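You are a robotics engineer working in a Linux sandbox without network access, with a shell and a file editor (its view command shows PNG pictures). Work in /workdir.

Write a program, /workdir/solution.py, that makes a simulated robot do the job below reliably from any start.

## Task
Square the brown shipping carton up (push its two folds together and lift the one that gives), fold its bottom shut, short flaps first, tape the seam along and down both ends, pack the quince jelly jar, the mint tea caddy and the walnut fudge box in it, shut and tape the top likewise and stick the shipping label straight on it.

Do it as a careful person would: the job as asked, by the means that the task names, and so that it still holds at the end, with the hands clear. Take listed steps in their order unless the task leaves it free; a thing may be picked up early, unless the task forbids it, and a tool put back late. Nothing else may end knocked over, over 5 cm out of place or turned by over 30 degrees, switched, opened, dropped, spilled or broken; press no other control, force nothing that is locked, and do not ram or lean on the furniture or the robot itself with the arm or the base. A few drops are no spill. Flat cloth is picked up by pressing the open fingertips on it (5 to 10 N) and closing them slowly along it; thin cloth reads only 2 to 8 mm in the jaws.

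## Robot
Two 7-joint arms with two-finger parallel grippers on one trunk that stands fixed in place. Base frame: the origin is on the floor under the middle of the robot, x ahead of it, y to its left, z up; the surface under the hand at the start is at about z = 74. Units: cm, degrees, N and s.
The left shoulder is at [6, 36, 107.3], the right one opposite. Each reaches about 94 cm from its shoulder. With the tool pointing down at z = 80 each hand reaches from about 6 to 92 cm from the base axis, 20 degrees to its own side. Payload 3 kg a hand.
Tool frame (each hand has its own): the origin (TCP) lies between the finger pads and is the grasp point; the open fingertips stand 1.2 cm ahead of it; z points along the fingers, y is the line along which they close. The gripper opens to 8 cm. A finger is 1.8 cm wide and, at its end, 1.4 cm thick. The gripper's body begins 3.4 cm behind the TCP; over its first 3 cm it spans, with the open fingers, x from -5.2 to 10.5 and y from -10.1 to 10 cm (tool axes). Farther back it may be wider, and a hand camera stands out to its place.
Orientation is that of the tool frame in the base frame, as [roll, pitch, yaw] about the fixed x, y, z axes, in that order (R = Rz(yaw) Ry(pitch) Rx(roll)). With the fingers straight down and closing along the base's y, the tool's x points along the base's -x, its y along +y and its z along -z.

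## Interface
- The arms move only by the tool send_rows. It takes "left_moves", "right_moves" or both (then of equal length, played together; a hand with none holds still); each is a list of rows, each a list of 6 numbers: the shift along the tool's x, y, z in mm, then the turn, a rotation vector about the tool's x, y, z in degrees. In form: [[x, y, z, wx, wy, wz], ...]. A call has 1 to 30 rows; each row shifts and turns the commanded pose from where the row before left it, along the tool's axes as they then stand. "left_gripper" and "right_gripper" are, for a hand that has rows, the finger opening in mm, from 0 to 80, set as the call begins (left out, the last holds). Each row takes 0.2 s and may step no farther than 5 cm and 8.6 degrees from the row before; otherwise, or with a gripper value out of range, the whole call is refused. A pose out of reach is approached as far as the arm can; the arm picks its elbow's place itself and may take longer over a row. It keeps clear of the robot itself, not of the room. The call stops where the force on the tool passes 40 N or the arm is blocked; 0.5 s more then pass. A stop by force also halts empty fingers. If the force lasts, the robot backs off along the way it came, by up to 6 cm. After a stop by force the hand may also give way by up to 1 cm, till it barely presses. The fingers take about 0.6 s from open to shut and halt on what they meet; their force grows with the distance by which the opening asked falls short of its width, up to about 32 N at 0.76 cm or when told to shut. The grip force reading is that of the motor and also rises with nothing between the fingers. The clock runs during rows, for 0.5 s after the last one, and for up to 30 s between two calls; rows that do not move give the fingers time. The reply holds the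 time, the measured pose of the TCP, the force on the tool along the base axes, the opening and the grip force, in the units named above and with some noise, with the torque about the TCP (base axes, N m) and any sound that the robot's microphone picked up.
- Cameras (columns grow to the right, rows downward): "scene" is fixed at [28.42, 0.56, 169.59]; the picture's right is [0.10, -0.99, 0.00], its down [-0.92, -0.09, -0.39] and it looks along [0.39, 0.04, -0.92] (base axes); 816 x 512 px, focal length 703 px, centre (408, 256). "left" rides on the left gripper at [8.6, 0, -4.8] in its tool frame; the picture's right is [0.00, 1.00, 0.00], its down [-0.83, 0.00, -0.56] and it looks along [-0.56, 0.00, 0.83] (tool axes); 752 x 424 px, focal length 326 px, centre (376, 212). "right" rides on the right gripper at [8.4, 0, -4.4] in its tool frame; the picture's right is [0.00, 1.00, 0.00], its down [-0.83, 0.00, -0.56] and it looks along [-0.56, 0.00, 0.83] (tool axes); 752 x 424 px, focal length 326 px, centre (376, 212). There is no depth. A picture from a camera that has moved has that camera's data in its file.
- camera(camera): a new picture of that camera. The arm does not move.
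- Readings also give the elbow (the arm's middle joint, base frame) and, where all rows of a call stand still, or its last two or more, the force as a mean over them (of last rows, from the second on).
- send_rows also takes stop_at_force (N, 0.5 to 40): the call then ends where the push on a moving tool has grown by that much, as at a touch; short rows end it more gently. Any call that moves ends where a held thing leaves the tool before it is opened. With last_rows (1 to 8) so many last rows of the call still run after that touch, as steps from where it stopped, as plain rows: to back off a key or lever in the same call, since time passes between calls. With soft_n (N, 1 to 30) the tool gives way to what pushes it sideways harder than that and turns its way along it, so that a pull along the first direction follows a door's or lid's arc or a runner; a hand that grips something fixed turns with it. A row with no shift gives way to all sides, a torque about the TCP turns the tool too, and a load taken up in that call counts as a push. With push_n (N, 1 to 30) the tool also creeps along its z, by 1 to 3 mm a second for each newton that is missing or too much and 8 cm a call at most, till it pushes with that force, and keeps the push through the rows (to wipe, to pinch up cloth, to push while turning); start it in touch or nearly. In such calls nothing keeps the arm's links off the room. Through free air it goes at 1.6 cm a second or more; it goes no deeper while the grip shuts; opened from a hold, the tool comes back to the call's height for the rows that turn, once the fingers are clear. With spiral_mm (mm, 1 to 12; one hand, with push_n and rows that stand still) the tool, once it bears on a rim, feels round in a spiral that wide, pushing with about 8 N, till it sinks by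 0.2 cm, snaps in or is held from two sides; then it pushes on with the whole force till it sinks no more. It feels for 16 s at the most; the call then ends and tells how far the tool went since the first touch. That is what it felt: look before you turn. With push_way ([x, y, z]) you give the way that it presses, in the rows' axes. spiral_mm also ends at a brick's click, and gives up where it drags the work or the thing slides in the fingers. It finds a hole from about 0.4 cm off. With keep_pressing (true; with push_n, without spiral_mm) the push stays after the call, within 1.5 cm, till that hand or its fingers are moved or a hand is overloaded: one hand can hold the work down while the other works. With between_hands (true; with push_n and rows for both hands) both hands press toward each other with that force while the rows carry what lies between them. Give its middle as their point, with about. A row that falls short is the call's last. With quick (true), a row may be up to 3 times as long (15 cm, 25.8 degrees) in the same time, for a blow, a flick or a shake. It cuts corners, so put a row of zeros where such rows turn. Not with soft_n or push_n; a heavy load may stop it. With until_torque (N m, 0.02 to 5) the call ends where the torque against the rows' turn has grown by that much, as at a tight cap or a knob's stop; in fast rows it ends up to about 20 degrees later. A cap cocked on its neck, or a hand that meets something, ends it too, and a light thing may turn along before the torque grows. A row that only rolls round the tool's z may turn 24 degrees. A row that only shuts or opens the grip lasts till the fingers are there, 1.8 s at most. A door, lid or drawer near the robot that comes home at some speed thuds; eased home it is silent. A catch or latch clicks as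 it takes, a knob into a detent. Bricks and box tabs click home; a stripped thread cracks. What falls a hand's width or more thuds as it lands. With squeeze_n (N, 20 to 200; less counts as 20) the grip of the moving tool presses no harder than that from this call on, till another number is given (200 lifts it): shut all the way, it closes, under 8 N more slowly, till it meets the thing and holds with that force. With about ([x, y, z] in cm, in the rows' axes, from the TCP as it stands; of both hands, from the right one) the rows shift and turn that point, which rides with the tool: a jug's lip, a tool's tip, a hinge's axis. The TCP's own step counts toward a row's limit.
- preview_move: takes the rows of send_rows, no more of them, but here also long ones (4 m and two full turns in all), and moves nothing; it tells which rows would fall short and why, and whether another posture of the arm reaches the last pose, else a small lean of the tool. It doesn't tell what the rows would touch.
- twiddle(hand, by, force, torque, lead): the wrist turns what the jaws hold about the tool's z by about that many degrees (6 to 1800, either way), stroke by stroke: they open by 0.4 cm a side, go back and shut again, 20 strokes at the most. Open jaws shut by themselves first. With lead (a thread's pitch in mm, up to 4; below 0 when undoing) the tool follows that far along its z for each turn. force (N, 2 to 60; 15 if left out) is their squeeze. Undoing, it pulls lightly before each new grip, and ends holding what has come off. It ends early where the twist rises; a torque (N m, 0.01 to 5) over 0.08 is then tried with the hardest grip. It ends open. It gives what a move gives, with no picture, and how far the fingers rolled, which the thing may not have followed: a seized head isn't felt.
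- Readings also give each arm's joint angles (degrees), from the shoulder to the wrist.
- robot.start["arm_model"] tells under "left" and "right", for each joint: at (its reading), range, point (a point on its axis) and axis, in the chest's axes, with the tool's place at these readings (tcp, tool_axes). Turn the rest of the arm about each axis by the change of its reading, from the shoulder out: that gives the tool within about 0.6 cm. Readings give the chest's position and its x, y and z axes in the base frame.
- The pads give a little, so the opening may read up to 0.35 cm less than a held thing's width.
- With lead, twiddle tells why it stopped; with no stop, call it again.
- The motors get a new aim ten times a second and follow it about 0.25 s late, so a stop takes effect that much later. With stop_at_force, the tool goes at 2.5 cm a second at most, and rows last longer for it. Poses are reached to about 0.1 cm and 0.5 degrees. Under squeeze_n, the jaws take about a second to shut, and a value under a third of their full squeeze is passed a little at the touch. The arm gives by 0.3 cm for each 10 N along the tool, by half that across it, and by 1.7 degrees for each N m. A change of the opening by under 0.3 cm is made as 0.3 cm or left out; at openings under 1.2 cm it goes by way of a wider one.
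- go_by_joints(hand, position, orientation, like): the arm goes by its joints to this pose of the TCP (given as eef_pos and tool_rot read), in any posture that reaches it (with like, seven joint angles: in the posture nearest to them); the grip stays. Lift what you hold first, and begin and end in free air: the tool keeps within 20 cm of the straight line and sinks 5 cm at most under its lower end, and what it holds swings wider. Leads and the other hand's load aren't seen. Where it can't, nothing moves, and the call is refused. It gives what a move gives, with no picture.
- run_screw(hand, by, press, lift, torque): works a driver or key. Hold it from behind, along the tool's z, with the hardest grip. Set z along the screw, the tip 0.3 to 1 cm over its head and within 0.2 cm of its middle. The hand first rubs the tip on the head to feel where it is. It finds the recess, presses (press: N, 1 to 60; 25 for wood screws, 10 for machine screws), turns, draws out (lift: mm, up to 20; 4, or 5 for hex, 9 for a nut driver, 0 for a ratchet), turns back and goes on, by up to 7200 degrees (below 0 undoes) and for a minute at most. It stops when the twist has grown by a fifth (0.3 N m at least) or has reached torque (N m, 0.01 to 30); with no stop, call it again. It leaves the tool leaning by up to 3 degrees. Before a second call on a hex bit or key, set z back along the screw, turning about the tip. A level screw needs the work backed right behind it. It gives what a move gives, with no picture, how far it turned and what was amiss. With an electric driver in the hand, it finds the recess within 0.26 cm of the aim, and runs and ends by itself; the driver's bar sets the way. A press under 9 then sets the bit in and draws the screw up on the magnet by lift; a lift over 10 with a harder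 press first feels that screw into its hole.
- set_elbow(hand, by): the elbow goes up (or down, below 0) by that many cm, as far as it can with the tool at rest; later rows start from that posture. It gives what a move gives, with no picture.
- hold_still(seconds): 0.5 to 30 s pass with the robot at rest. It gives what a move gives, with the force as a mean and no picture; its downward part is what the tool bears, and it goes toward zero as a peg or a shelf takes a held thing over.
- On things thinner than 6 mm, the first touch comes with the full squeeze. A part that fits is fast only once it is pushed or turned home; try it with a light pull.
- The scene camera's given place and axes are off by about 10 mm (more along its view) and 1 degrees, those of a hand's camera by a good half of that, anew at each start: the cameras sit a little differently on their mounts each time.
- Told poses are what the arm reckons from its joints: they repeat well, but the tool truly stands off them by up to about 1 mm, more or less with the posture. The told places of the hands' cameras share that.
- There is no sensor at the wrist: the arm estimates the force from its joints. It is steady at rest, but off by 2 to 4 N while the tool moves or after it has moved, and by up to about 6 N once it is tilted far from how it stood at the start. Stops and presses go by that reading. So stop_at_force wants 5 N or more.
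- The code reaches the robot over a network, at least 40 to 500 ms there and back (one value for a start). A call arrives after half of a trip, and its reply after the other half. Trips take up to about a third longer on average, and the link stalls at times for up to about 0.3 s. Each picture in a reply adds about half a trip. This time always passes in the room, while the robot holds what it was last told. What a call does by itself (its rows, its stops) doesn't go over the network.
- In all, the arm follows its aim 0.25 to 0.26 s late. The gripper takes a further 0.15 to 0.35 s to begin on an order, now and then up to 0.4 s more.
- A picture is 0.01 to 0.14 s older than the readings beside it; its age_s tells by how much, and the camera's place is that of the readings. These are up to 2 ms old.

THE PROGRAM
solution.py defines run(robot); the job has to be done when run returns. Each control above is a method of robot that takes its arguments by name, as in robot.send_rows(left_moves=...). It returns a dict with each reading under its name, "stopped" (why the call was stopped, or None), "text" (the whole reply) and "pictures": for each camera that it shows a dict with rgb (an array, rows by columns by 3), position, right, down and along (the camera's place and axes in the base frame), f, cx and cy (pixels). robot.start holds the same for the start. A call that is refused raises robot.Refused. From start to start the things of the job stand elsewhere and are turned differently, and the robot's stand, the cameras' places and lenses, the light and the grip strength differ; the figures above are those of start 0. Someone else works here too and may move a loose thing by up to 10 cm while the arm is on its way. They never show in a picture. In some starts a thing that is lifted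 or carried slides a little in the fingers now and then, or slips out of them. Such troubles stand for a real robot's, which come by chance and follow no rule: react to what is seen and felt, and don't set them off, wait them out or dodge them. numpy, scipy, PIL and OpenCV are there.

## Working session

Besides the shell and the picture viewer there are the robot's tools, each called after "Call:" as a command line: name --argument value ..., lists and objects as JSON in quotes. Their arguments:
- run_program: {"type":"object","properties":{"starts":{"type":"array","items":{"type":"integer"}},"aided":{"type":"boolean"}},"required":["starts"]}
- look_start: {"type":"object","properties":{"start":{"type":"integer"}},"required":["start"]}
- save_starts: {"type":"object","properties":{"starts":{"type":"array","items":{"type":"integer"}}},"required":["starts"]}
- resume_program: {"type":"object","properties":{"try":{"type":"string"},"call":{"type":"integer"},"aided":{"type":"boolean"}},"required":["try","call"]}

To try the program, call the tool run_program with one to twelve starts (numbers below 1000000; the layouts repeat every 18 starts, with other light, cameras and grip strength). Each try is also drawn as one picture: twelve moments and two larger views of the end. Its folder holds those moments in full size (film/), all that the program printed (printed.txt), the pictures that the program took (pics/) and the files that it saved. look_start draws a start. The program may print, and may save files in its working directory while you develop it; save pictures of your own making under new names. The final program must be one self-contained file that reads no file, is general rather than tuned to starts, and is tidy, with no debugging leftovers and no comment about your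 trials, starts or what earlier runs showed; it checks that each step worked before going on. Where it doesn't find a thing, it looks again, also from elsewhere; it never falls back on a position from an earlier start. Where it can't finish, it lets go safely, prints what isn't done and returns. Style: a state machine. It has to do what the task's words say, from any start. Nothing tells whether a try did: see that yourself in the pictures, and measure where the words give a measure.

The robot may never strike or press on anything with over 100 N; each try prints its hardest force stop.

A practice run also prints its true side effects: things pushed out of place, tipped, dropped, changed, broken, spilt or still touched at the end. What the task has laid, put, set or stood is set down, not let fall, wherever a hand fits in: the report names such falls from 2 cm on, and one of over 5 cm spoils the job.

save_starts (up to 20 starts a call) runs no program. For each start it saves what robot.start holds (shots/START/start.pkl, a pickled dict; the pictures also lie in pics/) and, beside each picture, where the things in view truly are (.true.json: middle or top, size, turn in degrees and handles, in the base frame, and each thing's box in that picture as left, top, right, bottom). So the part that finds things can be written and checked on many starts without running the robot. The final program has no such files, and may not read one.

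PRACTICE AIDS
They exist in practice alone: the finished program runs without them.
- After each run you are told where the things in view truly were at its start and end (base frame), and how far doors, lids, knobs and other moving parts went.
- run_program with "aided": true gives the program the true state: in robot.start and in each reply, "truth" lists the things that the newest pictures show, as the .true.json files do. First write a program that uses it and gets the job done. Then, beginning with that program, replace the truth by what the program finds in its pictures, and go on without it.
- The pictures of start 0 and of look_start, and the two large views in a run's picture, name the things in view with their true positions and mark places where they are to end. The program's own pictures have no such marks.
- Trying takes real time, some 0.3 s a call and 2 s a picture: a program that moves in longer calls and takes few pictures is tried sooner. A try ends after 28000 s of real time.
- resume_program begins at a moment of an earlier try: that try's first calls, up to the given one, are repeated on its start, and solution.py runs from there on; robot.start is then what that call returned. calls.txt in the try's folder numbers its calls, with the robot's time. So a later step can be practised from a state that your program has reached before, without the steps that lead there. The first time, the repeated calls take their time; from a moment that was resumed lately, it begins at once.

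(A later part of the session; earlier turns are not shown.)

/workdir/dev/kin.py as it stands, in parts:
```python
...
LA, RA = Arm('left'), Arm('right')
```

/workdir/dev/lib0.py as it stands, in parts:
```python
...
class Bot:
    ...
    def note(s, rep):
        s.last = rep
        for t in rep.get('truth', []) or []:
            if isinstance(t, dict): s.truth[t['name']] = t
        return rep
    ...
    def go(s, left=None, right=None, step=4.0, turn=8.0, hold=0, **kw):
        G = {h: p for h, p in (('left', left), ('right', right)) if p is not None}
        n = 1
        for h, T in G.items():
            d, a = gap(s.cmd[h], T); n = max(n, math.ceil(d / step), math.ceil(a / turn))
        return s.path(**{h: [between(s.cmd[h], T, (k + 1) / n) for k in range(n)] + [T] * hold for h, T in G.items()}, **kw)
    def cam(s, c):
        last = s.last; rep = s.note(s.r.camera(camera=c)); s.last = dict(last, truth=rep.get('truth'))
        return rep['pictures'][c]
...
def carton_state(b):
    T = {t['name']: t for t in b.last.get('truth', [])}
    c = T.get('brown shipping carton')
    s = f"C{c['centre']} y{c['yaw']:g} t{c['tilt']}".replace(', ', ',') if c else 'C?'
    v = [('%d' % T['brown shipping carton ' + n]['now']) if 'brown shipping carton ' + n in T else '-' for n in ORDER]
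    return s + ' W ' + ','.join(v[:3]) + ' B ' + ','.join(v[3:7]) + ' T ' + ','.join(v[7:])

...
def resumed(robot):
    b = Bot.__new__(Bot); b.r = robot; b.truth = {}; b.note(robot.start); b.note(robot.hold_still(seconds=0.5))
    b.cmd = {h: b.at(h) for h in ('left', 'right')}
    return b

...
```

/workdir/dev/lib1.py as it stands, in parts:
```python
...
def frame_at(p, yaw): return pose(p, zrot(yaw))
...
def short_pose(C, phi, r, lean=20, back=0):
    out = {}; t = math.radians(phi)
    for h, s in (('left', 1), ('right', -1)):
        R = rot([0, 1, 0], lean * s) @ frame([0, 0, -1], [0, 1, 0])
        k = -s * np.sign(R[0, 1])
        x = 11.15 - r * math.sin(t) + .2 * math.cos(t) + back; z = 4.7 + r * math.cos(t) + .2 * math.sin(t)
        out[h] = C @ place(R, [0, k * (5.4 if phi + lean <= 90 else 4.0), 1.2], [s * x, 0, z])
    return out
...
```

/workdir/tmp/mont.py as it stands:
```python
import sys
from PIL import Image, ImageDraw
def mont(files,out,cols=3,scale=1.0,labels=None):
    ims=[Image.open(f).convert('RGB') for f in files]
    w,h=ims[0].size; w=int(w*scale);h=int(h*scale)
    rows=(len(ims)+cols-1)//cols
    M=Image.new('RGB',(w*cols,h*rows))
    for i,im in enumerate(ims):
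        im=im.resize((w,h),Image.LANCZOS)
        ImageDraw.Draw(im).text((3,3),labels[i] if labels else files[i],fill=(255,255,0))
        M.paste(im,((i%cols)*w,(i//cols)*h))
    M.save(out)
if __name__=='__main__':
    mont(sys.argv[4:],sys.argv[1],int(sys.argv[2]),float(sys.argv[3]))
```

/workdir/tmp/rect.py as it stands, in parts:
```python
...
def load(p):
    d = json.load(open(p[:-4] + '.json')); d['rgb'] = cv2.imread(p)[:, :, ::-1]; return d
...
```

View /workdir/tmp/m.png

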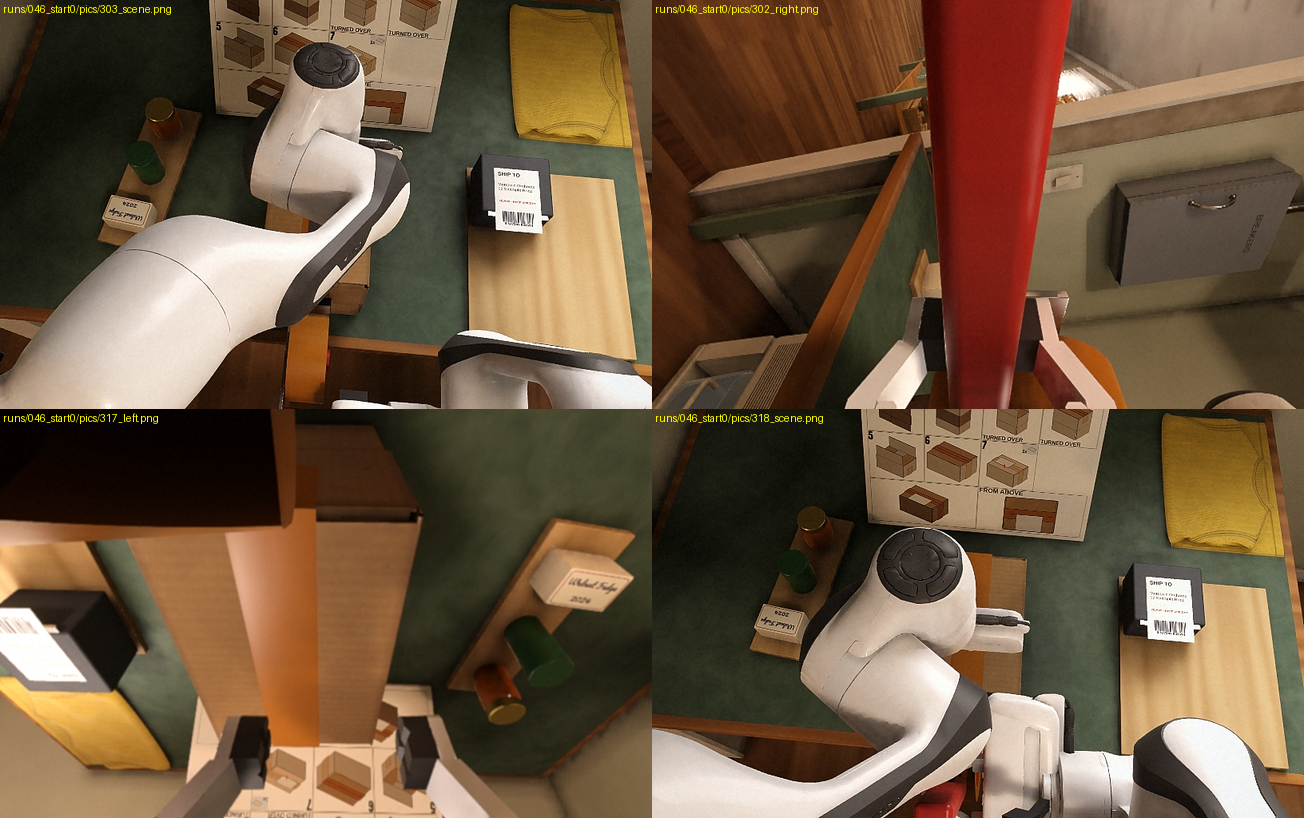

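```bash
cd /workdir; python3 tmp/mont.py tmp/m.png 2 0.9 runs/003_start0/pics/013_right.png runs/003_start0/pics/016_right.png runs/041_start0/pics/269_left.png runs/042_start0/pics/278_left.png; python3 -c "
import json
d=json.load(open('shots/0/pics/000_scene.true.json'))
for t in d['things']:
    print({k:v for k,v in t.items() if k!='box'})
for k in d:
    if k not in ('things',): print(k,d[k])
" | cut -c1-300
```

```text
{'name': 'brown shipping carton', 'centre': [64.2, 11.5, 74.2], 'size': [22.0, 10.1, 0.4], 'yaw': -90.0, 'tilt': 0, 'foot_top_z': [74.0, 74.3]}
{'name': 'quince jelly jar', 'centre': [81.8, 33.3, 78.7], 'size': [5.4, 5.4, 7.1], 'yaw': 83.0, 'tilt': 0, 'foot_top_z': [75.2, 82.3]}
{'name': 'brown shipping carton inside', 'top': [59.7, 11.5, 81.8], 'size': [20.8, 13.8], 'yaw': -90.0}
{'name': 'mint tea caddy', 'centre': [72.4, 34.5, 78.9], 'size': [5.2, 5.2, 7.5], 'yaw': 83.0, 'tilt': 0, 'foot_top_z': [75.2, 82.7]}
{'name': 'walnut fudge box', 'centre': [62.9, 35.7, 77.2], 'size': [7.5, 4.6, 4.0], 'yaw': 83.0, 'tilt': 0, 'foot_top_z': [75.2, 79.2]}
{'name': 'shipping label', 'centre': [70.7, -21.8, 82.7], 'size': [7.6, 11.4, 0.0], 'yaw': -86.0, 'tilt': 0, 'foot_top_z': [82.6, 82.8]}
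{'name': 'label feeder', 'centre': [73.3, -21.6, 78.9], 'size': [12.0, 11.8, 7.5], 'yaw': -86.0, 'tilt': 0, 'foot_top_z': [75.2, 82.7]}
{'name': 'brown shipping carton back wall', 'centre': [64.2, -3.5, 75.1], 'moves': 'turns', 'axis': [-1.0, 0.0, 0.0], 'pivot': [64.2, -14.5, 74.9], 'now': 178.0, 'shut_open': [90.0, 0.0]}
{'name': 'brown shipping carton back top flap', 'centre': [73.1, -3.5, 75.1], 'handles': [[76.1, -3.5, 75.1]], 'moves': 'turns', 'axis': [0.0, 1.0, 0.0], 'pivot': [69.3, -3.5, 75.1], 'now': 0.0, 'shut_open': [90.0, 0.0]}
{'name': 'red tape gun', 'centre': [63.2, -34.8, 78.1], 'size': [30.7, 12.5, 5.8], 'yaw': 4.0, 'tilt': 0, 'foot_top_z': [75.2, 81.0], 'handles': [[54.0, -37.2, 78.1]]}
{'name': 'brown shipping carton back bottom flap', 'centre': [55.3, -3.5, 75.1], 'handles': [[52.3, -7.1, 75.1]], 'moves': 'turns', 'axis': [0.0, -1.0, 0.0], 'pivot': [59.1, -3.5, 75.1], 'now': 0.0, 'shut_open': [90.0, 0.0]}
{'name': 'mailing board', 'centre': [64.3, -29.5, 74.6], 'size': [27.5, 33.0, 1.2], 'yaw': -86.0, 'tilt': 0, 'foot_top_z': [74.0, 75.2]}
{'name': 'brown shipping carton left bottom flap', 'centre': [55.7, 15.0, 74.8], 'handles': [[52.7, 12.6, 74.9]], 'moves': 'turns', 'axis': [0.0, -1.0, 0.03], 'pivot': [59.5, 15.0, 74.8], 'now': 0.0, 'shut_open': [90.0, 0.0]}
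{'name': 'gift board', 'centre': [72.4, 34.5, 74.6], 'size': [10.0, 29.0, 1.2], 'yaw': 83.0, 'tilt': 0, 'foot_top_z': [74.0, 75.2]}
{'name': 'brown shipping carton left wall', 'centre': [64.2, 15.0, 74.8], 'moves': 'turns', 'axis': [-1.0, 0.0, 0.0], 'pivot': [64.2, 7.5, 74.9], 'now': 2.0, 'shut_open': [90.0, 0.0]}
{'name': 'brown shipping carton front bottom flap', 'centre': [55.3, 11.5, 74.2], 'handles': [[52.3, 15.1, 74.2]], 'moves': 'turns', 'axis': [0.0, 1.0, 0.0], 'pivot': [59.1, 11.5, 74.2], 'now': 0.0, 'shut_open': [90.0, 0.0]}
time_s 0.0
```

View /workdir/tmp/m.png

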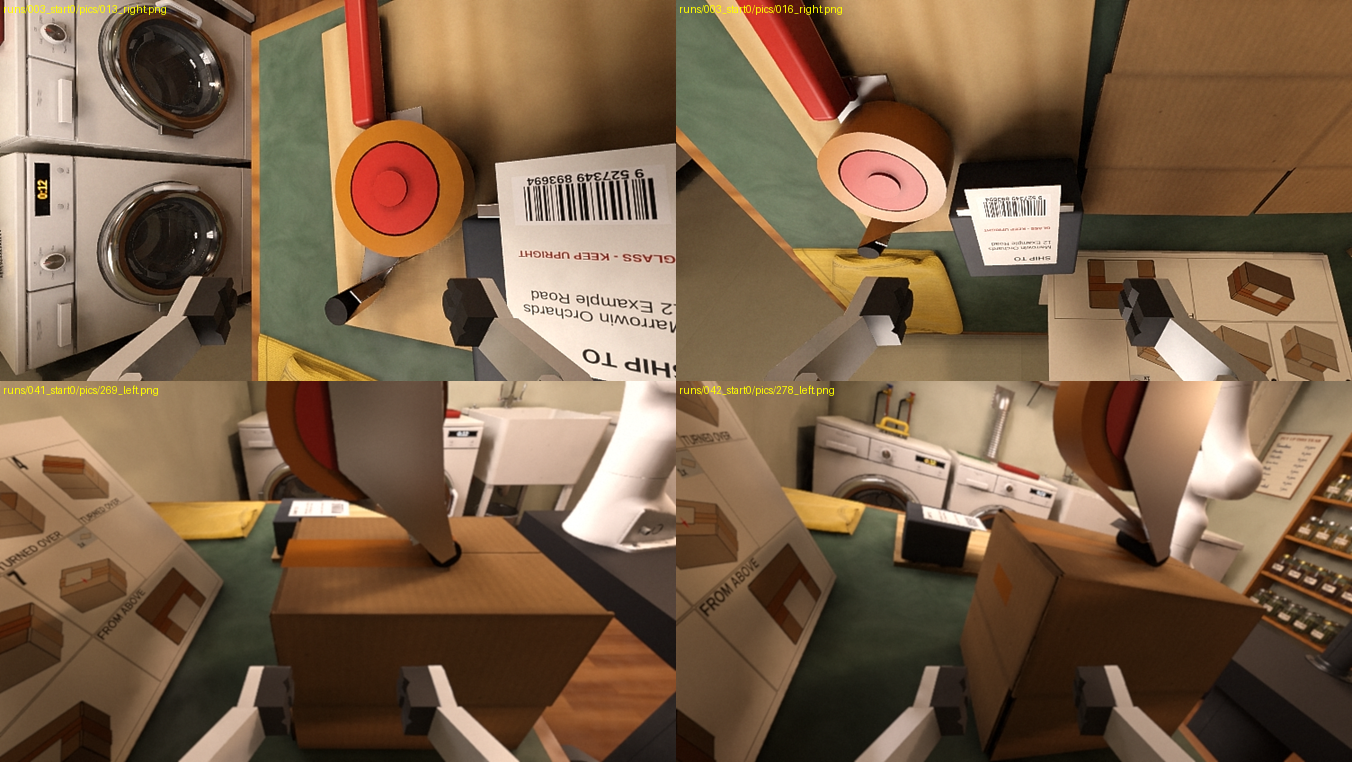

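```bash
cd /workdir; for r in 040 041 042 043 044 045; do echo == $r; grep -n -B1 -A0 "heard" runs/${r}_start0/printed.txt | sed -E 's/C\[[^F]*FL/FL/' | cut -c1-150; done
```

```text
== 040
7-press 11.6 FL -1.6,2.4,6.1 |roller 71.9,2.9,85.5 F 6.9,2.5,-0.6
8:up 1 FL -1.4,2.1,5.7 |roller 71.8,2.9,87.5 F 5.2,0.1,-2.7 heard: rip
9:up 3 FL -2.0,2.3,5.9 |roller 71.8,2.9,89.5 F 6.1,0.9,-4.1 heard: rip
10:up 5 FL -1.7,2.1,5.9 |roller 71.8,2.9,91.6 F 6.1,1.7,-2.3 heard: rip
11-corner 30 FL -1.6,2.0,5.6 |roller 71.5,3.0,92.2 F 4.9,3.1,-2.9
12:corner 60 FL -0.9,1.8,5.4 |roller 71.2,3.0,92.5 F 5.0,3.8,-0.1 heard: rip
--
15-top 4 FL -3.1,2.4,6.3 |roller 64.5,3.0,92.6 F 9.9,0.4,0.6
16:top 0 FL -1.6,1.1,4.9 |roller 60.2,3.4,93.0 F 4.7,-0.2,13.3 heard: rip
== 041
4-press 12.4 FL -0.9,2.2,6.0 |roller 72.3,3.0,85.5 F 7.0,1.0,-1.7 Ty -0.57 w 2.21
5:up 2 FL -1.2,2.2,6.1 |roller 72.3,3.0,88.5 F 4.0,1.8,-5.4 Ty -0.61 w 2.21 heard: rip
--
10-corner 10 6.5 FL -0.9,2.2,5.7 |roller 69.4,3.0,93.1 F 2.8,0.7,-2.4 Ty 0.10 w 2.21
11:corner 10 6.1 FL 0.3,0.9,5.1 |roller 69.3,3.1,93.0 F 3.3,0.8,6.6 Ty 0.30 w 2.21 heard: snap, rip
12:top 7 FL -0.4,2.5,5.5 |roller 66.3,3.0,92.9 F 4.5,-0.6,5.7 Ty 0.29 w 2.21 heard: rip
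13:top 3 FL -0.3,2.1,5.5 |roller 62.4,3.1,92.9 F 2.6,-0.3,5.4 Ty 0.36 w 2.21 heard: rip
14:top -1 FL -0.4,2.1,5.5 |roller 58.3,3.1,92.9 F 4.7,0.7,2.1 Ty 0.35 w 2.21 heard: rip
== 042
3- t 355.2 | l [75.61, 18.68, 90.09] [57.5, -69.4, 15.9] F[-2.0, 2.2, -4.9] w3.99 q[147.2, -93.0, -114.5, 55.8, 24.3, 88.2, 85.0] | r [63.37, 3.05, 11
4:top FL -1.9,2.2,-4.2 |roller 55.4,3.3,93.0 F 5.2,1.1,4.0 Ty 0.26 w 2.21 heard: rip
--
8- t 363.5 | l [66.13, 13.73, 96.76] [113.9, -7.9, 24.6] F[-1.6, 3.0, -3.1] w0.0 q[134.5, -36.6, -113.9, 121.2, 90.1, 19.7, 119.2] | r [58.83, 3.18, 1
9:top -8 FL -1.5,2.4,-3.2 |roller 51.4,3.3,93.0 F 1.8,1.3,6.3 Ty 0.11 w 2.21 heard: rip, rip
10:top -11.35 FL -1.2,2.3,-3.0 |roller 48.0,3.2,92.8 F 2.4,4.6,-1.7 Ty 0.34 w 2.21 heard: rip
== 043
12-up 0 FL -0.9,1.2,15.4 |roller 71.6,2.9,86.4 F 7.5,2.7,-3.6 Ty -0.84 w 2.28
13:up 1.5 FL -0.9,1.7,15.5 |roller 71.5,2.9,88.0 F 7.1,0.2,-4.0 Ty -0.83 w 2.28 heard: rip
14:up 3 FL -2.3,1.8,16.3 |roller 71.5,2.9,89.5 F 7.1,-0.1,-4.2 Ty -0.77 w 2.28 heard: rip
15:up 4.5 FL -1.6,1.6,15.3 |roller 71.5,2.9,90.9 F 5.9,1.7,-4.7 Ty -0.98 w 2.28 heard: rip
== 044
2-corner 11.7 6 FL -1.8,1.9,15.5 |roller 71.2,2.9,92.6 F 7.4,0.2,-2.8 Ty -0.82 w 2.31
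3:corner 11.2 6.7 FL -1.1,1.6,14.9 |roller 70.4,3.0,93.6 F 4.9,0.4,2.0 Ty -0.37 w 2.31 heard: rip
--
7-top FL -2.0,2.0,15.4 |roller 64.1,2.9,94.3 F 12.5,3.1,5.3 Ty -1.46 w 3.07
8:top FL -1.5,2.0,15.1 |roller 59.7,3.0,94.3 F 2.6,2.7,-3.3 Ty 0.18 w 2.21 heard: rip, snap
9-{'centre': [67.0, 2.9, 106.1], 'yaw': 180.0, 'tilt': 90, 'foot_top_z': [89.8, 122.4], 'handles': [[67.2, 2.9, 115.6]]}
10:top -3 FL -0.1,-0.2,0.2 |roller 56.2,3.3,93.5 F 5.9,1.1,20.4 Ty 0.94 w 2.38 heard: rip, rip
11:top -7 FL -0.5,-0.3,-0.1 |roller 52.4,3.5,93.9 F 2.9,0.9,32.9 Ty 0.58 w 2.28 heard: rip, rip
== 045
5-over FL -1.0,1.9,14.9 |roller 68.2,2.9,94.4 F 1.9,-0.4,-4.0 Ty 0.11 w 2.21
6:land FL -1.8,2.4,0.3 |roller 67.9,2.9,93.9 F 1.8,-0.8,2.3 Ty 0.21 w 2.21 heard: rip
7:top FL -0.8,2.3,-0.4 |roller 64.7,2.9,93.9 F 4.5,1.4,2.7 Ty 0.39 w 2.21 heard: rip
8:top FL -1.4,2.0,0.0 |roller 61.5,2.9,93.9 F 4.6,1.0,4.4 Ty 0.39 w 2.21 heard: rip
9:top FL -0.8,1.9,-0.7 |roller 58.3,2.9,93.9 F 3.5,1.1,5.3 Ty 0.32 w 2.21 heard: rip
10-handle [0.52 0.03 0.  ]
11:top FL -0.2,1.0,0.1 |roller 55.0,2.9,93.8 F 4.7,0.7,5.6 Ty 0.34 w 2.21 heard: rip
12:top FL 0.3,0.8,-0.1 |roller 51.8,2.8,93.8 F 4.3,3.6,3.8 Ty 0.42 w 2.21 heard: rip
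13:top FL -0.1,0.6,-0.2 |roller 48.5,2.8,93.8 F 2.3,2.2,4.8 Ty 0.49 w 2.21 heard: rip
```

```bash
cd /workdir; python3 - <<'E'
from PIL import Image
a=Image.open('runs/003_start0/pics/013_right.png').crop((330,230,530,390)).resize((600,480),Image.LANCZOS)
b=Image.open('runs/042_start0/pics/278_left.png').crop((420,60,620,220)).resize((600,480),Image.LANCZOS)
M=Image.new('RGB',(1200,480));M.paste(a,(0,0));M.paste(b,(600,0));M.save('tmp/m.png')
E
```

```text
(no output)
```

View /workdir/tmp/m.png

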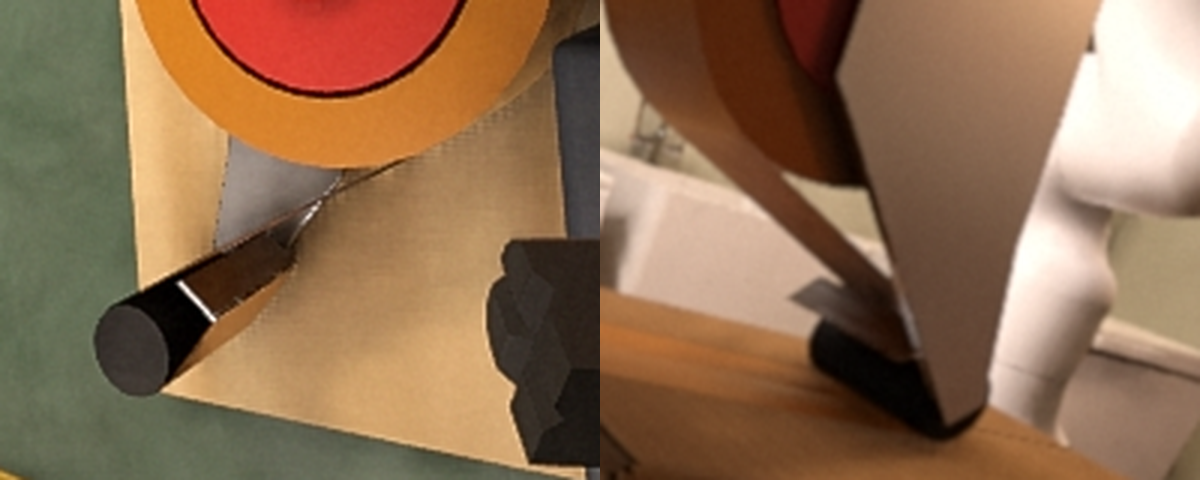

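```bash
cd /workdir; tail -36 runs/046_start0/calls.txt | cut -c1-140; python3 - <<'E'
from PIL import Image, ImageEnhance
a=Image.open('runs/046_start0/pics/317_left.png').crop((250,0,550,170)).resize((900,510),Image.LANCZOS)
ImageEnhance.Brightness(a).enhance(1.8).save('tmp/m.png')
E
```

```text
230 364.7 s send_rows
231 366.0 s send_rows
232 366.1 s camera
233 366.1 s camera
234 366.2 s camera
235 367.3 s hold_still
236 373.9 s send_rows
237 374.6 s send_rows
238 377.6 s send_rows
239 380.3 s send_rows
240 382.1 s send_rows
241 385.9 s send_rows
242 388.9 s send_rows
243 388.9 s camera
244 391.3 s send_rows
245 392.7 s send_rows
246 394.0 s send_rows
247 395.4 s send_rows
248 396.7 s send_rows
249 396.8 s camera
250 396.9 s camera
251 398.7 s send_rows
252 400.6 s send_rows
253 402.4 s send_rows
254 404.1 s send_rows
255 405.7 s send_rows
256 406.9 s send_rows
257 408.0 s send_rows
258 409.8 s send_rows
259 411.9 s send_rows
260 413.1 s send_rows
261 413.8 s send_rows
262 414.8 s send_rows
263 416.6 s send_rows
264 416.6 s camera
265 416.7 s camera
```

View /workdir/tmp/m.png

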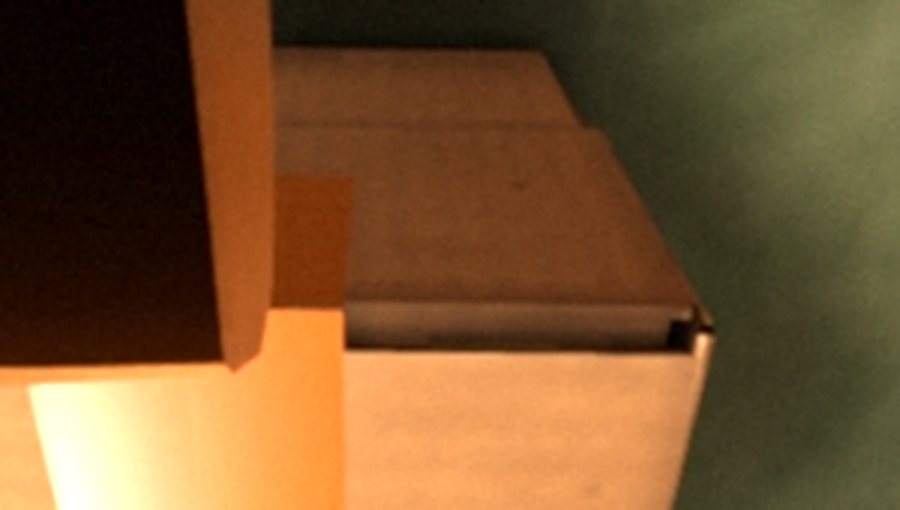

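```bash
cd /workdir; cat dev/kin.py; for f in s1 s2 s3 f7 h6; do echo "--- $f"; cat dev/$f.py; done
```

```text
import pickle, math, numpy as np
from scipy.spatial.transform import Rotation as Rot
exec(open('/workdir/dev/lib0.py').read())
_d = pickle.load(open('/workdir/shots/0/start.pkl', 'rb'))
CHEST = np.array(_d['chest position'])
def _rod(a, t):
    K = np.array([[0, -a[2], a[1]], [a[2], 0, -a[0]], [-a[1], a[0], 0]])
    return np.eye(3) + math.sin(t) * K + (1 - math.cos(t)) * K @ K
class Arm:
    def __init__(s, h):
        m = _d['arm_model'][h]; s.h = h
        s.q0 = np.array(m['at']); s.rng = np.array(m['range'])
        s.P = np.array(m['point']) + CHEST; s.A = np.array([unit(a) for a in m['axis']])
        U, _, V = np.linalg.svd(np.array(m['tool_axes']).T)
        s.T0 = pose(np.array(m['tcp']) + CHEST, U @ V)
    def fk(s, q):
        R = np.eye(3); t = np.zeros(3); P = []; A = []
        for i in range(7):
            P.append(R @ s.P[i] + t); A.append(R @ s.A[i])
            Ri = _rod(s.A[i], math.radians(q[i] - s.q0[i]))
            t = R @ (s.P[i] - Ri @ s.P[i]) + t; R = R @ Ri
        return pose(R @ s.T0[:3, 3] + t, R @ s.T0[:3, :3]), np.array(P), np.array(A)
    def ik(s, T, q, it=80, pull=0.0):
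        q = np.array(q, float); mid = s.rng.mean(1); half = (s.rng[:, 1] - s.rng[:, 0]) / 2
        for k in range(it):
            F, P, A = s.fk(q)
            e = np.r_[(T[:3, 3] - F[:3, 3]) / 30, Rot.from_matrix(T[:3, :3] @ F[:3, :3].T).as_rotvec()]
            if np.linalg.norm(e) < 1e-3 and (k > 10 or not pull): break
            J = np.vstack([np.cross(A, F[:3, 3] - P).T / 30, A.T])
            W = np.ones(7)
            for _ in range(2):
                Jw = J * W; Ji = Jw.T @ np.linalg.inv(Jw @ Jw.T + 1e-4 * np.eye(6))
                x = (q - mid) / half
                dq = W * (Ji @ e + (np.eye(7) - Ji @ Jw) @ (-pull * x ** 9))
                dq = np.degrees(dq); dq *= min(1, 15 / (np.abs(dq).max() + 1e-9))
                bad = (q + dq < s.rng[:, 0]) | (q + dq > s.rng[:, 1])
                if not bad.any(): break
                W[bad] = 0.02
            q = np.clip(q + dq, s.rng[:, 0], s.rng[:, 1])
        F = s.fk(q)[0]
        return q, gap(F, T)
    def track(s, Ts, q, pull=0.2):
        out = []; T0 = s.fk(q)[0]
        for T in Ts:
            d, a = gap(T0, T); n = max(1, math.ceil(d / 4), math.ceil(a / 8))
            for k in range(n): q, e = s.ik(between(T0, T, (k + 1) / n), q, 25, pull)
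            out.append((q, e)); T0 = T
        return out
    def margin(s, q): return np.minimum(q - s.rng[:, 0], s.rng[:, 1] - q).min()
LA, RA = Arm('left'), Arm('right')
--- s1
def run(robot):
    b = Bot(robot)
    b.go(**PARK); b.cam('scene')
    c = part(b, 'back wall') + [0, 15, 0]
    p = np.array([c[0], c[1] - 8.5, 0])
    b.go(right=pose(p + [0, 0, 90], DOWN), rg=80); b.go(right=pose(p + [0, 0, 77.8], DOWN), step=2)
    b.go(right=pose(p + [0, 0, 75.5], DOWN), step=.4, stop_at_force=6)
    T = shifted(b.cmd['right'], [0, 0, -.6]); b.go(right=T)
    b.go(right=shifted(T, [-7.3, 1.7, 0]), step=.7); b.go(right=shifted(b.cmd['right'], [0, 0, 12]), step=2)
    b.go(**PARK); b.cam('scene'); brief(b, 'dragged')
    c = part(b, 'back wall') + [0, 15, 0]
    RL = frame([0, 0, -1], [0, -1, 0]); RR = frame([0, 0, -1], [0, -1, 0])
    yl = c[1] + 11.3; yr = c[1] - 26.3
    xl = c[0]; xr = c[0] - 1
    b.go(left=pose([xl, yl + 1.3, 92], RL), right=pose([xr, yr - 1.3, 90], RR), lg=40, rg=40); b.show()
    b.go(left=pose([xl, yl + 1.3, 75.4], RL), right=pose([xr, yr - 1.3, 75.4], RR), step=1.5); brief(b, 'down')
    b.go(left=pose([xl, yl - 1.5, 75.4], RL), right=pose([xr, yr + 1.5, 75.4], RR), step=.2, stop_at_force=6); brief(b, 'push')
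    y0 = b.cmd['left'][1, 3]
    b.go(right=shifted(b.cmd['right'], [0, 1.2, 0]), left=shifted(b.cmd['left'], [0, -1.2, 0]), step=.3); brief(b, 'load')
    def arc(a, pre):
        t = math.radians(a)
        return pose([xl, y0 + 1.2 - pre - 22.3 * (1 - math.cos(t)), 75.4 + 22.3 * (math.sin(t) - .035) - min(.8, (a - 2) / 30)], RL)
    for a, pre in ((3, 2.5), (5, 2.5), (7, 2.4), (10, 2.0), (16, 1.5), (24, .8), (35, .4), (45, 0), (52, 0)):
        b.go(left=arc(a, pre), step=.3 if a < 12 else .6); brief(b, 'arc %g' % a)
        if a == 7 and wall(b) < 4: return
    b.cam('scene')
--- s2
def run(robot):
    b = resumed(robot); b.cam('scene')
    RL = frame([0, 0, -1], [0, -1, 0]); RR = RL
    L = 22.3
    e = lambda a: np.array([0, L * math.cos(math.radians(a)), L * math.sin(math.radians(a))])
    pl = b.at('left')[:3, 3] + [0, -.2, 0]; pr = (b.at('right') @ [-.9, 0, 1.2, 1])[:3] + [0, .2, 0]
    d = np.array([5, 11.5, 0])
    b.go(left=pose(pl + d, RL), right=place(RR, [-.9, 0, 1.2], pr + d), step=.8); brief(b, 'shift')
    pl = pl + d; pr = pr + d
    b.go(right=place(rot([1, 0, 0], 22) @ RR, [-.9, 0, 1.2], pr + [0, .5, .9]), turn=4); brief(b, 'tilt')
    for a in (60, 70, 78, 85):
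        b.go(left=pose(pl + e(a) - e(50.3) + [0, max(0, (a - 76) * .12), 0], RL), step=.7); brief(b, 'arc %g' % a)
    b.go(left=shifted(b.cmd['left'], [0, 0, -3]), step=.6); brief(b, 'slide')
    b.go(left=shifted(b.cmd['left'], [0, 0, -2]), step=.3, stop_at_force=8); brief(b, 'down')
    b.go(left=shifted(b.cmd['left'], [0, 0, -.4])); brief(b, 'press')
    b.go(right=shifted(b.cmd['right'], [0, -3, 1])); brief(b, 'right off')
    b.go(right=shifted(b.cmd['right'], [-3, -8, 25])); b.go(right=PARK['right']); b.cam('scene'); brief(b, 'right away')
    p0 = b.cmd['left'][:3, 3].copy(); a0 = wall(b)
    for a in (95, 105, 115, 125, 135):
        b.go(left=pose(p0 + e(a) - e(a0), RL), step=.7); brief(b, 'over %g' % a)
    b.cam('scene')
    for a in (125, 115, 105, 95, 88):
        b.go(left=pose(p0 + e(a) - e(a0) + [0, .2, .3], RL), step=.8); brief(b, 'back %g' % a)
    b.go(left=shifted(b.cmd['left'], [0, 2, 1]), step=.5); b.go(left=shifted(b.cmd['left'], [0, 3, 7])); b.go(**PARK); b.cam('scene'); brief(b, 'free')
--- s3
def run(robot):
    b = resumed(robot); b.cam('scene')
    RL = frame([0, 0, -1], [0, -1, 0])
    b.note(robot.hold_still(seconds=10)); brief(b, 'held')
    e = lambda a: np.array([0, 22.3 * math.cos(math.radians(a)), 22.3 * math.sin(math.radians(a))])
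    p0 = np.array([62.8, 18.1, 97.1])
    for a in (125, 105, 88):
        b.go(left=pose(p0 + e(a) - e(88) + [0, .2, .3], RL), step=.8)
    b.go(left=shifted(b.cmd['left'], [0, 2, 1]), step=.5); b.go(left=shifted(b.cmd['left'], [0, 3, 7])); b.go(**PARK); b.cam('scene'); brief(b, 'free')
    b.note(robot.hold_still(seconds=10)); brief(b, 'later')
--- f7
def run(robot):
    b = resumed(robot); b.cam('scene')
    a = np.array([0.015, 1, 0]); half = 7; al = 18
    c2 = np.array([68, 2, 94.5])
    b.cmd = clamp_pose(c2, a, rot(a, -45) @ UP, half, al)
    for t, al in ((-25, 18), (-45, 18), (-25, 18), (-45, 18), (-25, 18), (-25, 8), (-15, 8), (-5, 8), (10, 8), (25, 8), (45, 8)):
        b.go(**clamp_pose(c2, a, rot(a, t) @ UP, half, al), turn=5)
        print(t, al, wall(b), part(b, 'left wall'), [b.last[h + '_ft_force'] for h in ('left', 'right')])
        if abs(wall(b) - 90) > 15: break
    b.cam('scene')
--- h6
def run(robot):
    b = resumed(robot)
    C = see(b, 0); turn_carton(b, C, frame_at([60, 3, C[2, 3]], 90))
    C = see(b, 90); print(C[:3, 3], yaw_of(C)); fold_short(b, C)
    C = see(b, 90); brief(b, 'shorts'); turn_carton(b, C, frame_at([60, 3, C[2, 3]], 0))
    C = see(b, 0); print(C[:3, 3], yaw_of(C)); fold_long(b, C); b.cam('scene'); brief(b, 'longs')
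```

```bash
cd /workdir; sed -n '119,150p' runs/039_start0/calls.txt | tr '\n' ';'; echo; cut -c1-170 runs/039_start0/printed.txt | head -24; cat runs/025_start0/printed.txt | cut -c1-100 | tail -14;  cat runs/026_start0/printed.txt | cut -c1-100; sed -n '50,70p' runs/026_start0/calls.txt | tr '\n' ';'; python3 -c "
exec(open('dev/kin.py').read()); print(LA.rng.tolist(), RA.rng.tolist())"
```

```text
119 175.0 s camera;120 176.1 s hold_still;121 176.2 s camera;122 178.9 s send_rows;123 181.2 s send_rows;124 183.8 s send_rows;125 189.0 s send_rows;126 191.1 s send_rows;127 192.5 s send_rows;128 195.4 s send_rows;129 195.5 s camera;130 197.1 s send_rows;131 198.8 s send_rows;132 200.3 s send_rows;133 200.4 s camera;134 202.4 s send_rows;135 202.5 s camera;136 204.1 s send_rows;137 204.1 s camera;138 205.7 s send_rows;139 205.7 s camera;140 207.1 s send_rows;141 207.2 s camera;142 208.6 s send_rows;143 208.6 s camera;144 210.1 s send_rows;145 210.1 s camera;146 211.1 s send_rows;147 211.2 s camera;148 223.8 s hold_still;149 225.1 s send_rows;150 226.5 s send_rows;
pinch 0.33 [-0.2, 0.2, -0.1]
turned C[52.2,3.4,86.7] y-90 t90 W 81,98,81 B 0,0,0,0 T 0,0,0,- |L 52.2,3.1,97.6 F -0.4,0.1,0.5 |R 52.4,-33.4,107.9 F 1.9,2.0,1.7
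[59.9  3.4 86.6] 89.99999999999999
short 0 C[52.2,4.5,86.6] y-90 t90 W 81,98,81 B 0,0,0,0 T 0,0,0,- |L 59.8,20.4,96.6 F -1.8,0.8,0.3 |R 60.0,-13.5,96.6 F 2.4,-0.8,-1.2
short 25 C[52.2,4.4,86.6] y-91 t90 W 83,97,83 B 23,22,0,0 T 0,0,0,- |L 59.8,18.1,95.8 F -2.3,5.2,4.4 |R 60.0,-11.2,95.9 F 2.1,-1.6,6.2
short 45 C[52.2,4.4,86.6] y-91 t90 W 83,96,83 B 42,40,-3,-2 T -,0,0,0 |L 59.8,16.9,94.4 F -3.2,1.3,7.5 |R 60.0,-10.0,94.5 F 1.0,2.0,8.6
short 65 C[52.2,4.4,86.6] y-91 t90 W 83,96,83 B 58,56,-6,-5 T -,0,0,0 |L 59.8,16.2,93.1 F -0.8,-1.3,12.4 |R 60.1,-9.3,93.2 F -1.0,4.2,13.7
short 85 C[52.2,3.9,86.6] y-91 t90 W 87,92,87 B 80,79,-2,-1 T -,0,0,0 |L 59.8,15.4,91.9 F 1.7,7.1,7.8 |R 60.0,-8.5,91.9 F -1.9,-2.6,8.0
short 110 C[52.0,3.9,86.6] y-91 t90 W 87,92,87 B 107,104,-1,-1 T -,0,1,0 |L 59.7,15.5,90.3 F 1.3,-3.0,3.6 |R 59.9,-8.6,90.4 F 2.0,5.5,7.0
short 135 C[52.1,3.9,86.6] y-91 t90 W 87,92,87 B 132,129,-1,-1 T -,0,0,0 |L 59.7,16.2,89.1 F -1.3,-3.1,5.0 |R 59.9,-9.3,89.1 F 0.0,6.1,3.6
short 143 C[52.0,3.8,86.6] y-91 t90 W 87,92,87 B 142,136,-1,-1 T -,0,0,0 |L 59.6,16.6,88.7 F -1.5,-3.7,3.6 |R 59.9,-9.6,88.8 F -0.7,8.0,0.7
shorts C[52.0,3.8,86.6] y-91 t90 W 87,-,87 B 86,82,-1,-1 T -,-,-,- |L 51.9,33.2,108.0 F -0.1,1.1,0.2 |R 52.0,-33.1,107.9 F 1.0,2.4,-0.6
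pinch 0.33 [-0.2, 1.0, 0.8]
turned C[59.6,10.8,86.6] y-180 t90 W 88,92,88 B 86,82,0,-1 T -,0,0,0 |L 59.8,10.8,97.6 F -1.2,-0.5,0.8 |R 52.0,-33.0,108.0 F 0.7,4.2,0.9
[59.35  3.1  86.6 ] 0.0
long 0 C[59.6,10.8,86.6] y180 t90 W 88,92,88 B 86,82,0,0 T -,0,0,0 |L 59.2,12.6,98.2 F -1.1,1.8,-0.7 |R 59.4,-6.2,98.3 F 0.5,-0.9,2.2
long 25 C[59.5,10.8,86.6] y180 t90 W 89,90,89 B 86,83,21,20 T -,0,0,0 |L 59.3,10.4,97.5 F -1.0,7.3,1.2 |R 59.5,-4.1,97.7 F 0.5,-7.1,2.2
long 45 C[59.5,10.9,86.6] y180 t90 W 89,90,89 B 86,86,42,39 T -,0,0,0 |L 59.3,8.9,96.3 F -1.1,3.8,7.6 |R 59.5,-2.6,96.4 F 1.5,-1.1,8.5
long 65 C[59.5,10.7,86.6] y180 t90 W 89,90,89 B 87,87,61,60 T -,0,0,1 |L 59.3,7.3,95.3 F -3.0,9.4,3.5 |R 59.5,-1.0,95.4 F -0.8,-9.7,5.8
long 80 C[59.5,10.8,86.6] y180 t90 W 89,90,89 B 88,88,75,72 T -,0,0,0 |L 59.3,7.0,94.4 F 1.1,-3.0,8.4 |R 59.4,-0.7,94.6 F 2.2,2.4,11.1
long 95 C[59.5,10.8,86.6] y180 t90 W 89,90,89 B 90,90,90,86 T -,0,0,0 |L 59.2,7.2,93.4 F 0.0,-3.7,9.6 |R 59.4,-0.9,93.6 F 1.8,6.6,11.9
held C[59.5,10.9,86.6] y180 t90 W 89,90,89 B 90,90,90,88 T -,0,0,0 |L 59.2,7.2,93.4 F -0.3,-3.3,9.7 |R 59.4,-0.9,93.5 F 1.0,6.0,10.3
longs C[59.6,10.9,86.6] y179 t90 W 89,90,- B 87,87,53,51 T -,-,0,- |L 51.9,33.2,108.0 F -0.7,-0.1,0.8 |R 51.9,-33.2,108.1 F 0.6,3.6,0.2
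press C[62.8,17.0,85.3] y-91 t88 W 88,91,88 B 0,0,0,0 T 0,-,0,0 |L 62.8,18.1,97.4 F -0.9,2.5,7.5 |R 
right off C[62.8,17.0,85.3] y-91 t88 W 88,91,88 B 0,0,0,0 T 0,-,0,0 |L 62.8,18.1,97.4 F -1.2,2.1,7.8
right away C[62.8,17.0,85.3] y-91 t88 W 88,91,88 B 0,0,0,0 T 0,-,0,0 |L 62.8,18.1,97.4 F -1.7,1.7,7.
over 95 C[62.8,15.7,85.3] y90 t95 W 95,85,95 B 0,0,0,0 T 0,-,0,0 |L 62.8,15.5,97.4 F -2.5,0.6,9.6 |R
over 105 C[62.7,13.7,85.0] y89 t106 W 105,74,105 B 0,0,0,0 T 0,-,0,0 |L 62.7,11.4,96.7 F -3.6,-0.7,9
over 115 C[62.8,12.4,84.2] y90 t118 W 117,62,117 B 0,0,0,0 T 0,-,0,0 |L 62.8,8.0,95.1 F -1.0,-0.5,4.
over 125 C[62.8,10.7,83.2] y90 t128 W 127,52,127 B 0,0,0,0 T 0,-,0,0 |L 62.8,4.6,93.0 F -0.3,0.1,0.4
over 135 C[62.8,9.1,82.8] y90 t140 W 135,45,135 B 0,0,0,0 T 0,-,0,0 |L 62.8,1.4,91.1 F -1.3,-0.2,10.
back 125 C[62.8,10.8,83.4] y90 t128 W -,53,126 B 0,0,0,0 T 0,-,0,0 |L 62.8,4.8,93.3 F -0.9,0.3,-0.4 
back 115 C[62.8,12.5,84.3] y90 t117 W -,63,117 B 0,0,0,0 T 0,-,0,0 |L 62.8,8.2,95.3 F -0.6,1.3,0.7 |
back 105 C[62.8,14.4,84.9] y90 t107 W -,72,107 B 0,0,0,0 T 0,-,0,0 |L 62.8,11.8,96.7 F -0.6,0.9,-1.0
back 95 C[62.8,16.3,85.3] y90 t97 W -,83,97 B 0,0,0,0 T 0,-,0,0 |L 62.7,15.7,97.3 F -1.0,0.1,1.2 |R 
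back 88 C[62.8,17.6,85.4] y-132 t90 W -,90,89 B 0,0,0,0 T 0,-,0,0 |L 62.8,18.4,97.5 F -1.6,-0.5,2.0 
free C[62.8,19.9,85.1] y-90 t78 W -,102,78 B 0,-,0,0 T 0,-,0,- |L 52.0,33.0,108.0 F 0.1,0.1,-0.3 |R 
held C[62.8,9.1,82.8] y90 t140 W 135,45,135 B 0,0,0,0 T 0,0,-,0 |L 62.8,1.4,91.2 F -0.5,-0.1,10.3 |R
free C[62.8,19.1,85.4] y89 t92 W -,88,91 B 0,-,0,0 T 0,-,0,- |L 51.9,33.1,107.7 F -0.8,0.8,0.4 |R 52
later C[62.8,19.1,85.4] y89 t92 W -,88,91 B 0,-,0,0 T 0,-,0,- |L 51.9,33.1,107.6 F -1.0,0.4,0.5 |R 5
50 84.3 s send_rows;51 86.7 s send_rows;52 88.4 s send_rows;53 89.3 s send_rows;54 92.4 s send_rows;55 92.5 s camera;56 103.1 s hold_still;[[-164.0, 164.0], [-99.0, 99.0], [-164.0, 164.0], [6.0, 174.0], [-164.0, 164.0], [-33.0, 179.0], [-209.0, 119.0]] [[-164.0, 164.0], [-99.0, 99.0], [-164.0, 164.0], [6.0, 174.0], [-164.0, 164.0], [-33.0, 179.0], [-209.0, 119.0]]
```

```bash
cd /workdir; cat > dev/c1.py <<'E'
def run(robot):
    b = resumed(robot); C = frame_at([59.9, 3.4, 86.6], 90)
    def st(tag):
        b.cam('scene'); print(tag, b.last['t'], carton_state(b).split(' W ')[1], b.last['left_ft_force'])
    for phi, r in ((0, 6), (25, 5.5), (45, 4.8), (65, 4.2), (85, 3.6)): b.go(**short_pose(C, phi, r), step=.4)
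    for top, hold in ((103, 0), (103, 10), (103, 30), (103, 90), (115, 30), (115, 60), (128, 30), (128, 60)):
        b.go(**short_pose(C, 85, 3.6), step=.4)
        b.go(**short_pose(C, min(top, 110), 3.3), step=.4); b.go(**short_pose(C, top, 3.3), step=.4); st('at %g' % top)
        for k in range(math.ceil(hold / 30)): b.note(robot.hold_still(seconds=min(hold, 30)))
        for phi, r in ((min(top, 110), 3.3), (80, 3.4), (60, 4.2), (35, 5)): b.go(**short_pose(C, phi, r), step=.5)
        st('  rest after %g' % hold)
        for phi, r in ((45, 4.8), (65, 4.2)): b.go(**short_pose(C, phi, r), step=.4)
    b.go(**short_pose(C, 35, 5)); b.note(robot.hold_still(seconds=30)); st('later')
E
cat dev/lib0.py dev/lib1.py dev/c1.py > solution.py
```

```text
(no output)
```

Call:
resume_program --try "runs/039_start0" --call 132 --aided true

```text
start 0: the program ran to its end; ended at 645 s after 108 calls; force stops 0; side effects: pc tools was pushed out of place; picture: runs/047_start0/film.png
truly, at the start (base frame, cm): brown shipping carton middle [64.2, 11.5, 74.2], turned -90.0 degrees; quince jelly jar middle [81.8, 33.3, 78.7], turned 83.0 degrees; brown shipping carton inside top [59.7, 11.5, 81.8], turned -90.0 degrees; mint tea caddy middle [72.4, 34.5, 78.9], turned 83.0 degrees; walnut fudge box middle [62.9, 35.7, 77.2], turned 83.0 degrees; shipping label middle [70.7, -21.8, 82.7], turned -86.0 degrees; label feeder middle [73.3, -21.6, 78.9], turned -86.0 degrees; brown shipping carton back wall middle [64.2, -3.5, 75.1], turned to 178.0 degrees (shut 90.0, open 0.0); brown shipping carton back top flap middle [73.1, -3.5, 75.1], turned to 0.0 degrees (shut 90.0, open 0.0); red tape gun middle [63.2, -34.8, 78.1], turned 4.0 degrees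; brown shipping carton back bottom flap middle [55.3, -3.5, 75.1], turned to 0.0 degrees (shut 90.0, open 0.0); mailing board middle [64.3, -29.5, 74.6], turned -86.0 degrees; brown shipping carton left bottom flap middle [55.7, 15.0, 74.8], turned to 0.0 degrees (shut 90.0, open 0.0); gift board middle [72.4, 34.5, 74.6], turned 83.0 degrees; brown shipping carton left wall middle [64.2, 15.0, 74.8], turned to 2.0 degrees (shut 90.0, open 0.0); brown shipping carton front bottom flap middle [55.3, 11.5, 74.2], turned to 0.0 degrees (shut 90.0, open 0.0)
truly, at the end (base frame, cm): brown shipping carton middle [52.1, 3.7, 86.6], turned -91.0 degrees; quince jelly jar middle [81.8, 33.3, 78.7], turned 83.0 degrees; brown shipping carton inside top [59.8, 3.7, 91.1], turned -91.0 degrees; mint tea caddy middle [72.3, 34.5, 78.9], turned 83.0 degrees; walnut fudge box middle [62.9, 35.7, 77.2], turned 83.0 degrees; shipping label middle [69.8, -30.2, 82.7], turned -90.0 degrees; brown shipping carton right bottom flap middle [59.9, -4.1, 92.2], turned to 77.5 degrees (shut 90.0, open 0.0); brown shipping carton left bottom flap middle [59.7, 10.8, 92.1], turned to 78.5 degrees (shut 90.0, open 0.0); brown shipping carton left wall middle [59.9, 14.5, 86.6], turned to 87.5 degrees (shut 90.0, open 0.0); brown shipping carton right wall middle [59.7, -7.8, 86.6], turned to 87.5 degrees (shut 90.0, open 0.0); brown shipping carton back bottom flap middle [67.5, 3.0, 95.5], turned to -1.3 degrees (shut 90.0, open 0.0); brown shipping carton front bottom flap middle [52.0, 3.7, 95.5], turned to -1.3 degrees (shut 90.0, open 0.0); brown shipping carton right top flap middle [59.7, -7.8, 78.2], turned to 0.2 degrees (shut 90.0, open 0.0); brown shipping carton back wall middle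 [67.5, 3.0, 86.6], turned to 92.5 degrees (shut 90.0, open 0.0); brown shipping carton back top flap middle [67.4, 3.0, 77.8], turned to 0.6 degrees (shut 90.0, open 0.0); brown shipping carton front top flap middle [52.2, 3.7, 77.8], turned to 1.2 degrees (shut 90.0, open 0.0)
truly, parts that move: brown shipping carton back wall turns from 90 (shut) to 0 (open) degrees: 178 at the start, 91.7 to 178 on the way, 92.5 at the end; brown shipping carton back top flap turns from 90 (shut) to 0 (open) degrees: 0 at the start, 0 to 1.3 on the way, 0.6 at the end; brown shipping carton back bottom flap turns from 90 (shut) to 0 (open) degrees: 0 at the start, -5.2 to 0 on the way, -1.3 at the end; brown shipping carton left bottom flap turns from 90 (shut) to 0 (open) degrees: 0 at the start, 0 to 130 on the way, 78.5 at the end; brown shipping carton left wall turns from 90 (shut) to 0 (open) degrees: 2 at the start, 2 to 88.3 on the way, 87.5 at the end; brown shipping carton front bottom flap turns from 90 (shut) to 0 (open) degrees: 0 at the start, -5.3 to 0.2 on the way, -1.3 at the end; brown shipping carton right bottom flap turns from 90 (shut) to 0 (open) degrees: 0.1 at the start, 0.1 to 128.4 on the way, 77.5 at the end; brown shipping carton right wall turns from 90 (shut) to 0 (open) degrees: 88.3 at the start, 81.7 to 88.3 on the way, 87.5 at the end
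at 103 211.2 87,92,87 B 99,99,-1,-1 T -,0,0,0 [-0.1, -2.0, 4.3]
  rest after 0 215.9 87,92,87 B 53,53,-1,-1 T -,0,0,0 [-0.9, 0.7, -0.7]
at 103 222.0 87,92,87 B 100,99,-1,-1 T -,0,1,0 [-0.5, -0.7, 3.9]
  rest after 10 237.3 87,92,87 B 60,59,-1,-1 T -,0,1,0 [-0.8, 1.0, -1.3]
at 103 243.3 87,92,87 B 101,101,-1,-1 T -,0,1,0 [-1.0, -2.1, 2.7]
  rest after 30 278.6 87,92,87 B 60,60,-1,-1 T -,0,1,0 [-1.8, 0.9, -1.5]
at 103 284.6 87,92,87 B 102,102,-1,-1 T -,0,1,0 [-2.3, -2.4, 3.7]
  rest after 90 381.0 87,92,87 B 60,60,-1,-1 T -,0,1,0 [-1.9, 0.8, 0.0]
at 115 387.2 87,92,87 B 113,113,-1,-1 T -,0,1,0 [0.1, -1.5, 4.4]
  rest after 30 422.7 87,92,87 B 68,68,-1,-1 T -,0,1,0 [-0.9, 0.5, 0.3]
at 115 429.0 87,92,87 B 114,114,-1,-1 T -,0,1,0 [-0.3, -0.3, 3.4]
  rest after 60 495.1 87,92,87 B 68,68,-1,-1 T -,0,1,0 [-1.9, 0.7, 0.0]
at 128 501.8 87,92,87 B 127,127,-1,-1 T -,0,0,1 [-1.2, -0.7, 5.0]
  rest after 30 537.6 87,92,87 B 77,77,-1,-1 T -,0,1,0 [-1.2, 0.3, -0.7]
at 128 544.3 87,92,87 B 129,128,-1,-1 T -,0,1,0 [0.1, -0.7, 4.4]
  rest after 60 610.8 87,92,87 B 78,77,-1,-1 T -,0,1,0 [-0.6, 0.0, -1.1]
later 644.9 87,92,87 B 78,77,-1,-1 T -,0,1,0 [-0.5, 1.4, -0.9]
```

```bash
cd /workdir; for r in 036 037 038; do echo == $r; grep -E "long|shorts|held|STOP" runs/${r}_start0/printed.txt | sed -E 's/C\[[^W]*W/W/; s/ T [-0-9,]*//' | cut -c1-130; done; tail -3 runs/047_start0/calls.txt
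```

```text
== 036
STOP stopped in row 5 (left hand): the arm was blocked (hand on something outsid
STOP stopped in row 3 (left hand): the arm was blocked (arm near the other arm);
STOP stopped in row 1 (left hand): the arm was blocked (arm near the other arm);
held W 88,91,88 B 0,0,0,0 |L 51.3,2.8,98.8 F -0.6,-0.3,-0.6 |R 76.7,0.9,98.5 F 0.6,-0.9,1.8
STOP stopped in row 1 (left hand): the arm was blocked (arm near the other arm);
STOP stopped in row 1 (left hand): the arm was blocked (arm near the other arm);
== 037
held W 87,92,87 B 0,108,0,-1 |L 52.2,2.1,90.5 F -1.3,0.1,2.8 |R 52.4,-33.3,107.8 F 0.0,1.0,0.7
held W 88,91,88 B 134,64,-1,-1 |L 52.0,33.0,108.0 F -0.6,1.1,-0.9 |R 77.3,3.5,92.5 F -0.1,4.6,11.3
== 038
STOP stopped in row 2 (right hand): the force on the tool passed its limit at 42
held W 89,90,89 B 80,64,6,6 |L 65.5,11.2,97.6 F -2.3,4.2,-0.9 |R 64.5,-6.3,97.5 F 0.7,0.3,-0.2
STOP stopped in row 6 (right hand): the force on the tool passed its limit at 44
STOP stopped in row 6 (right hand): the force on the tool passed its limit at 44
STOP stopped in row 5 (right hand): the force on the tool passed its limit at 40
238 614.4 s send_rows
239 644.9 s hold_still
240 645.0 s camera
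```

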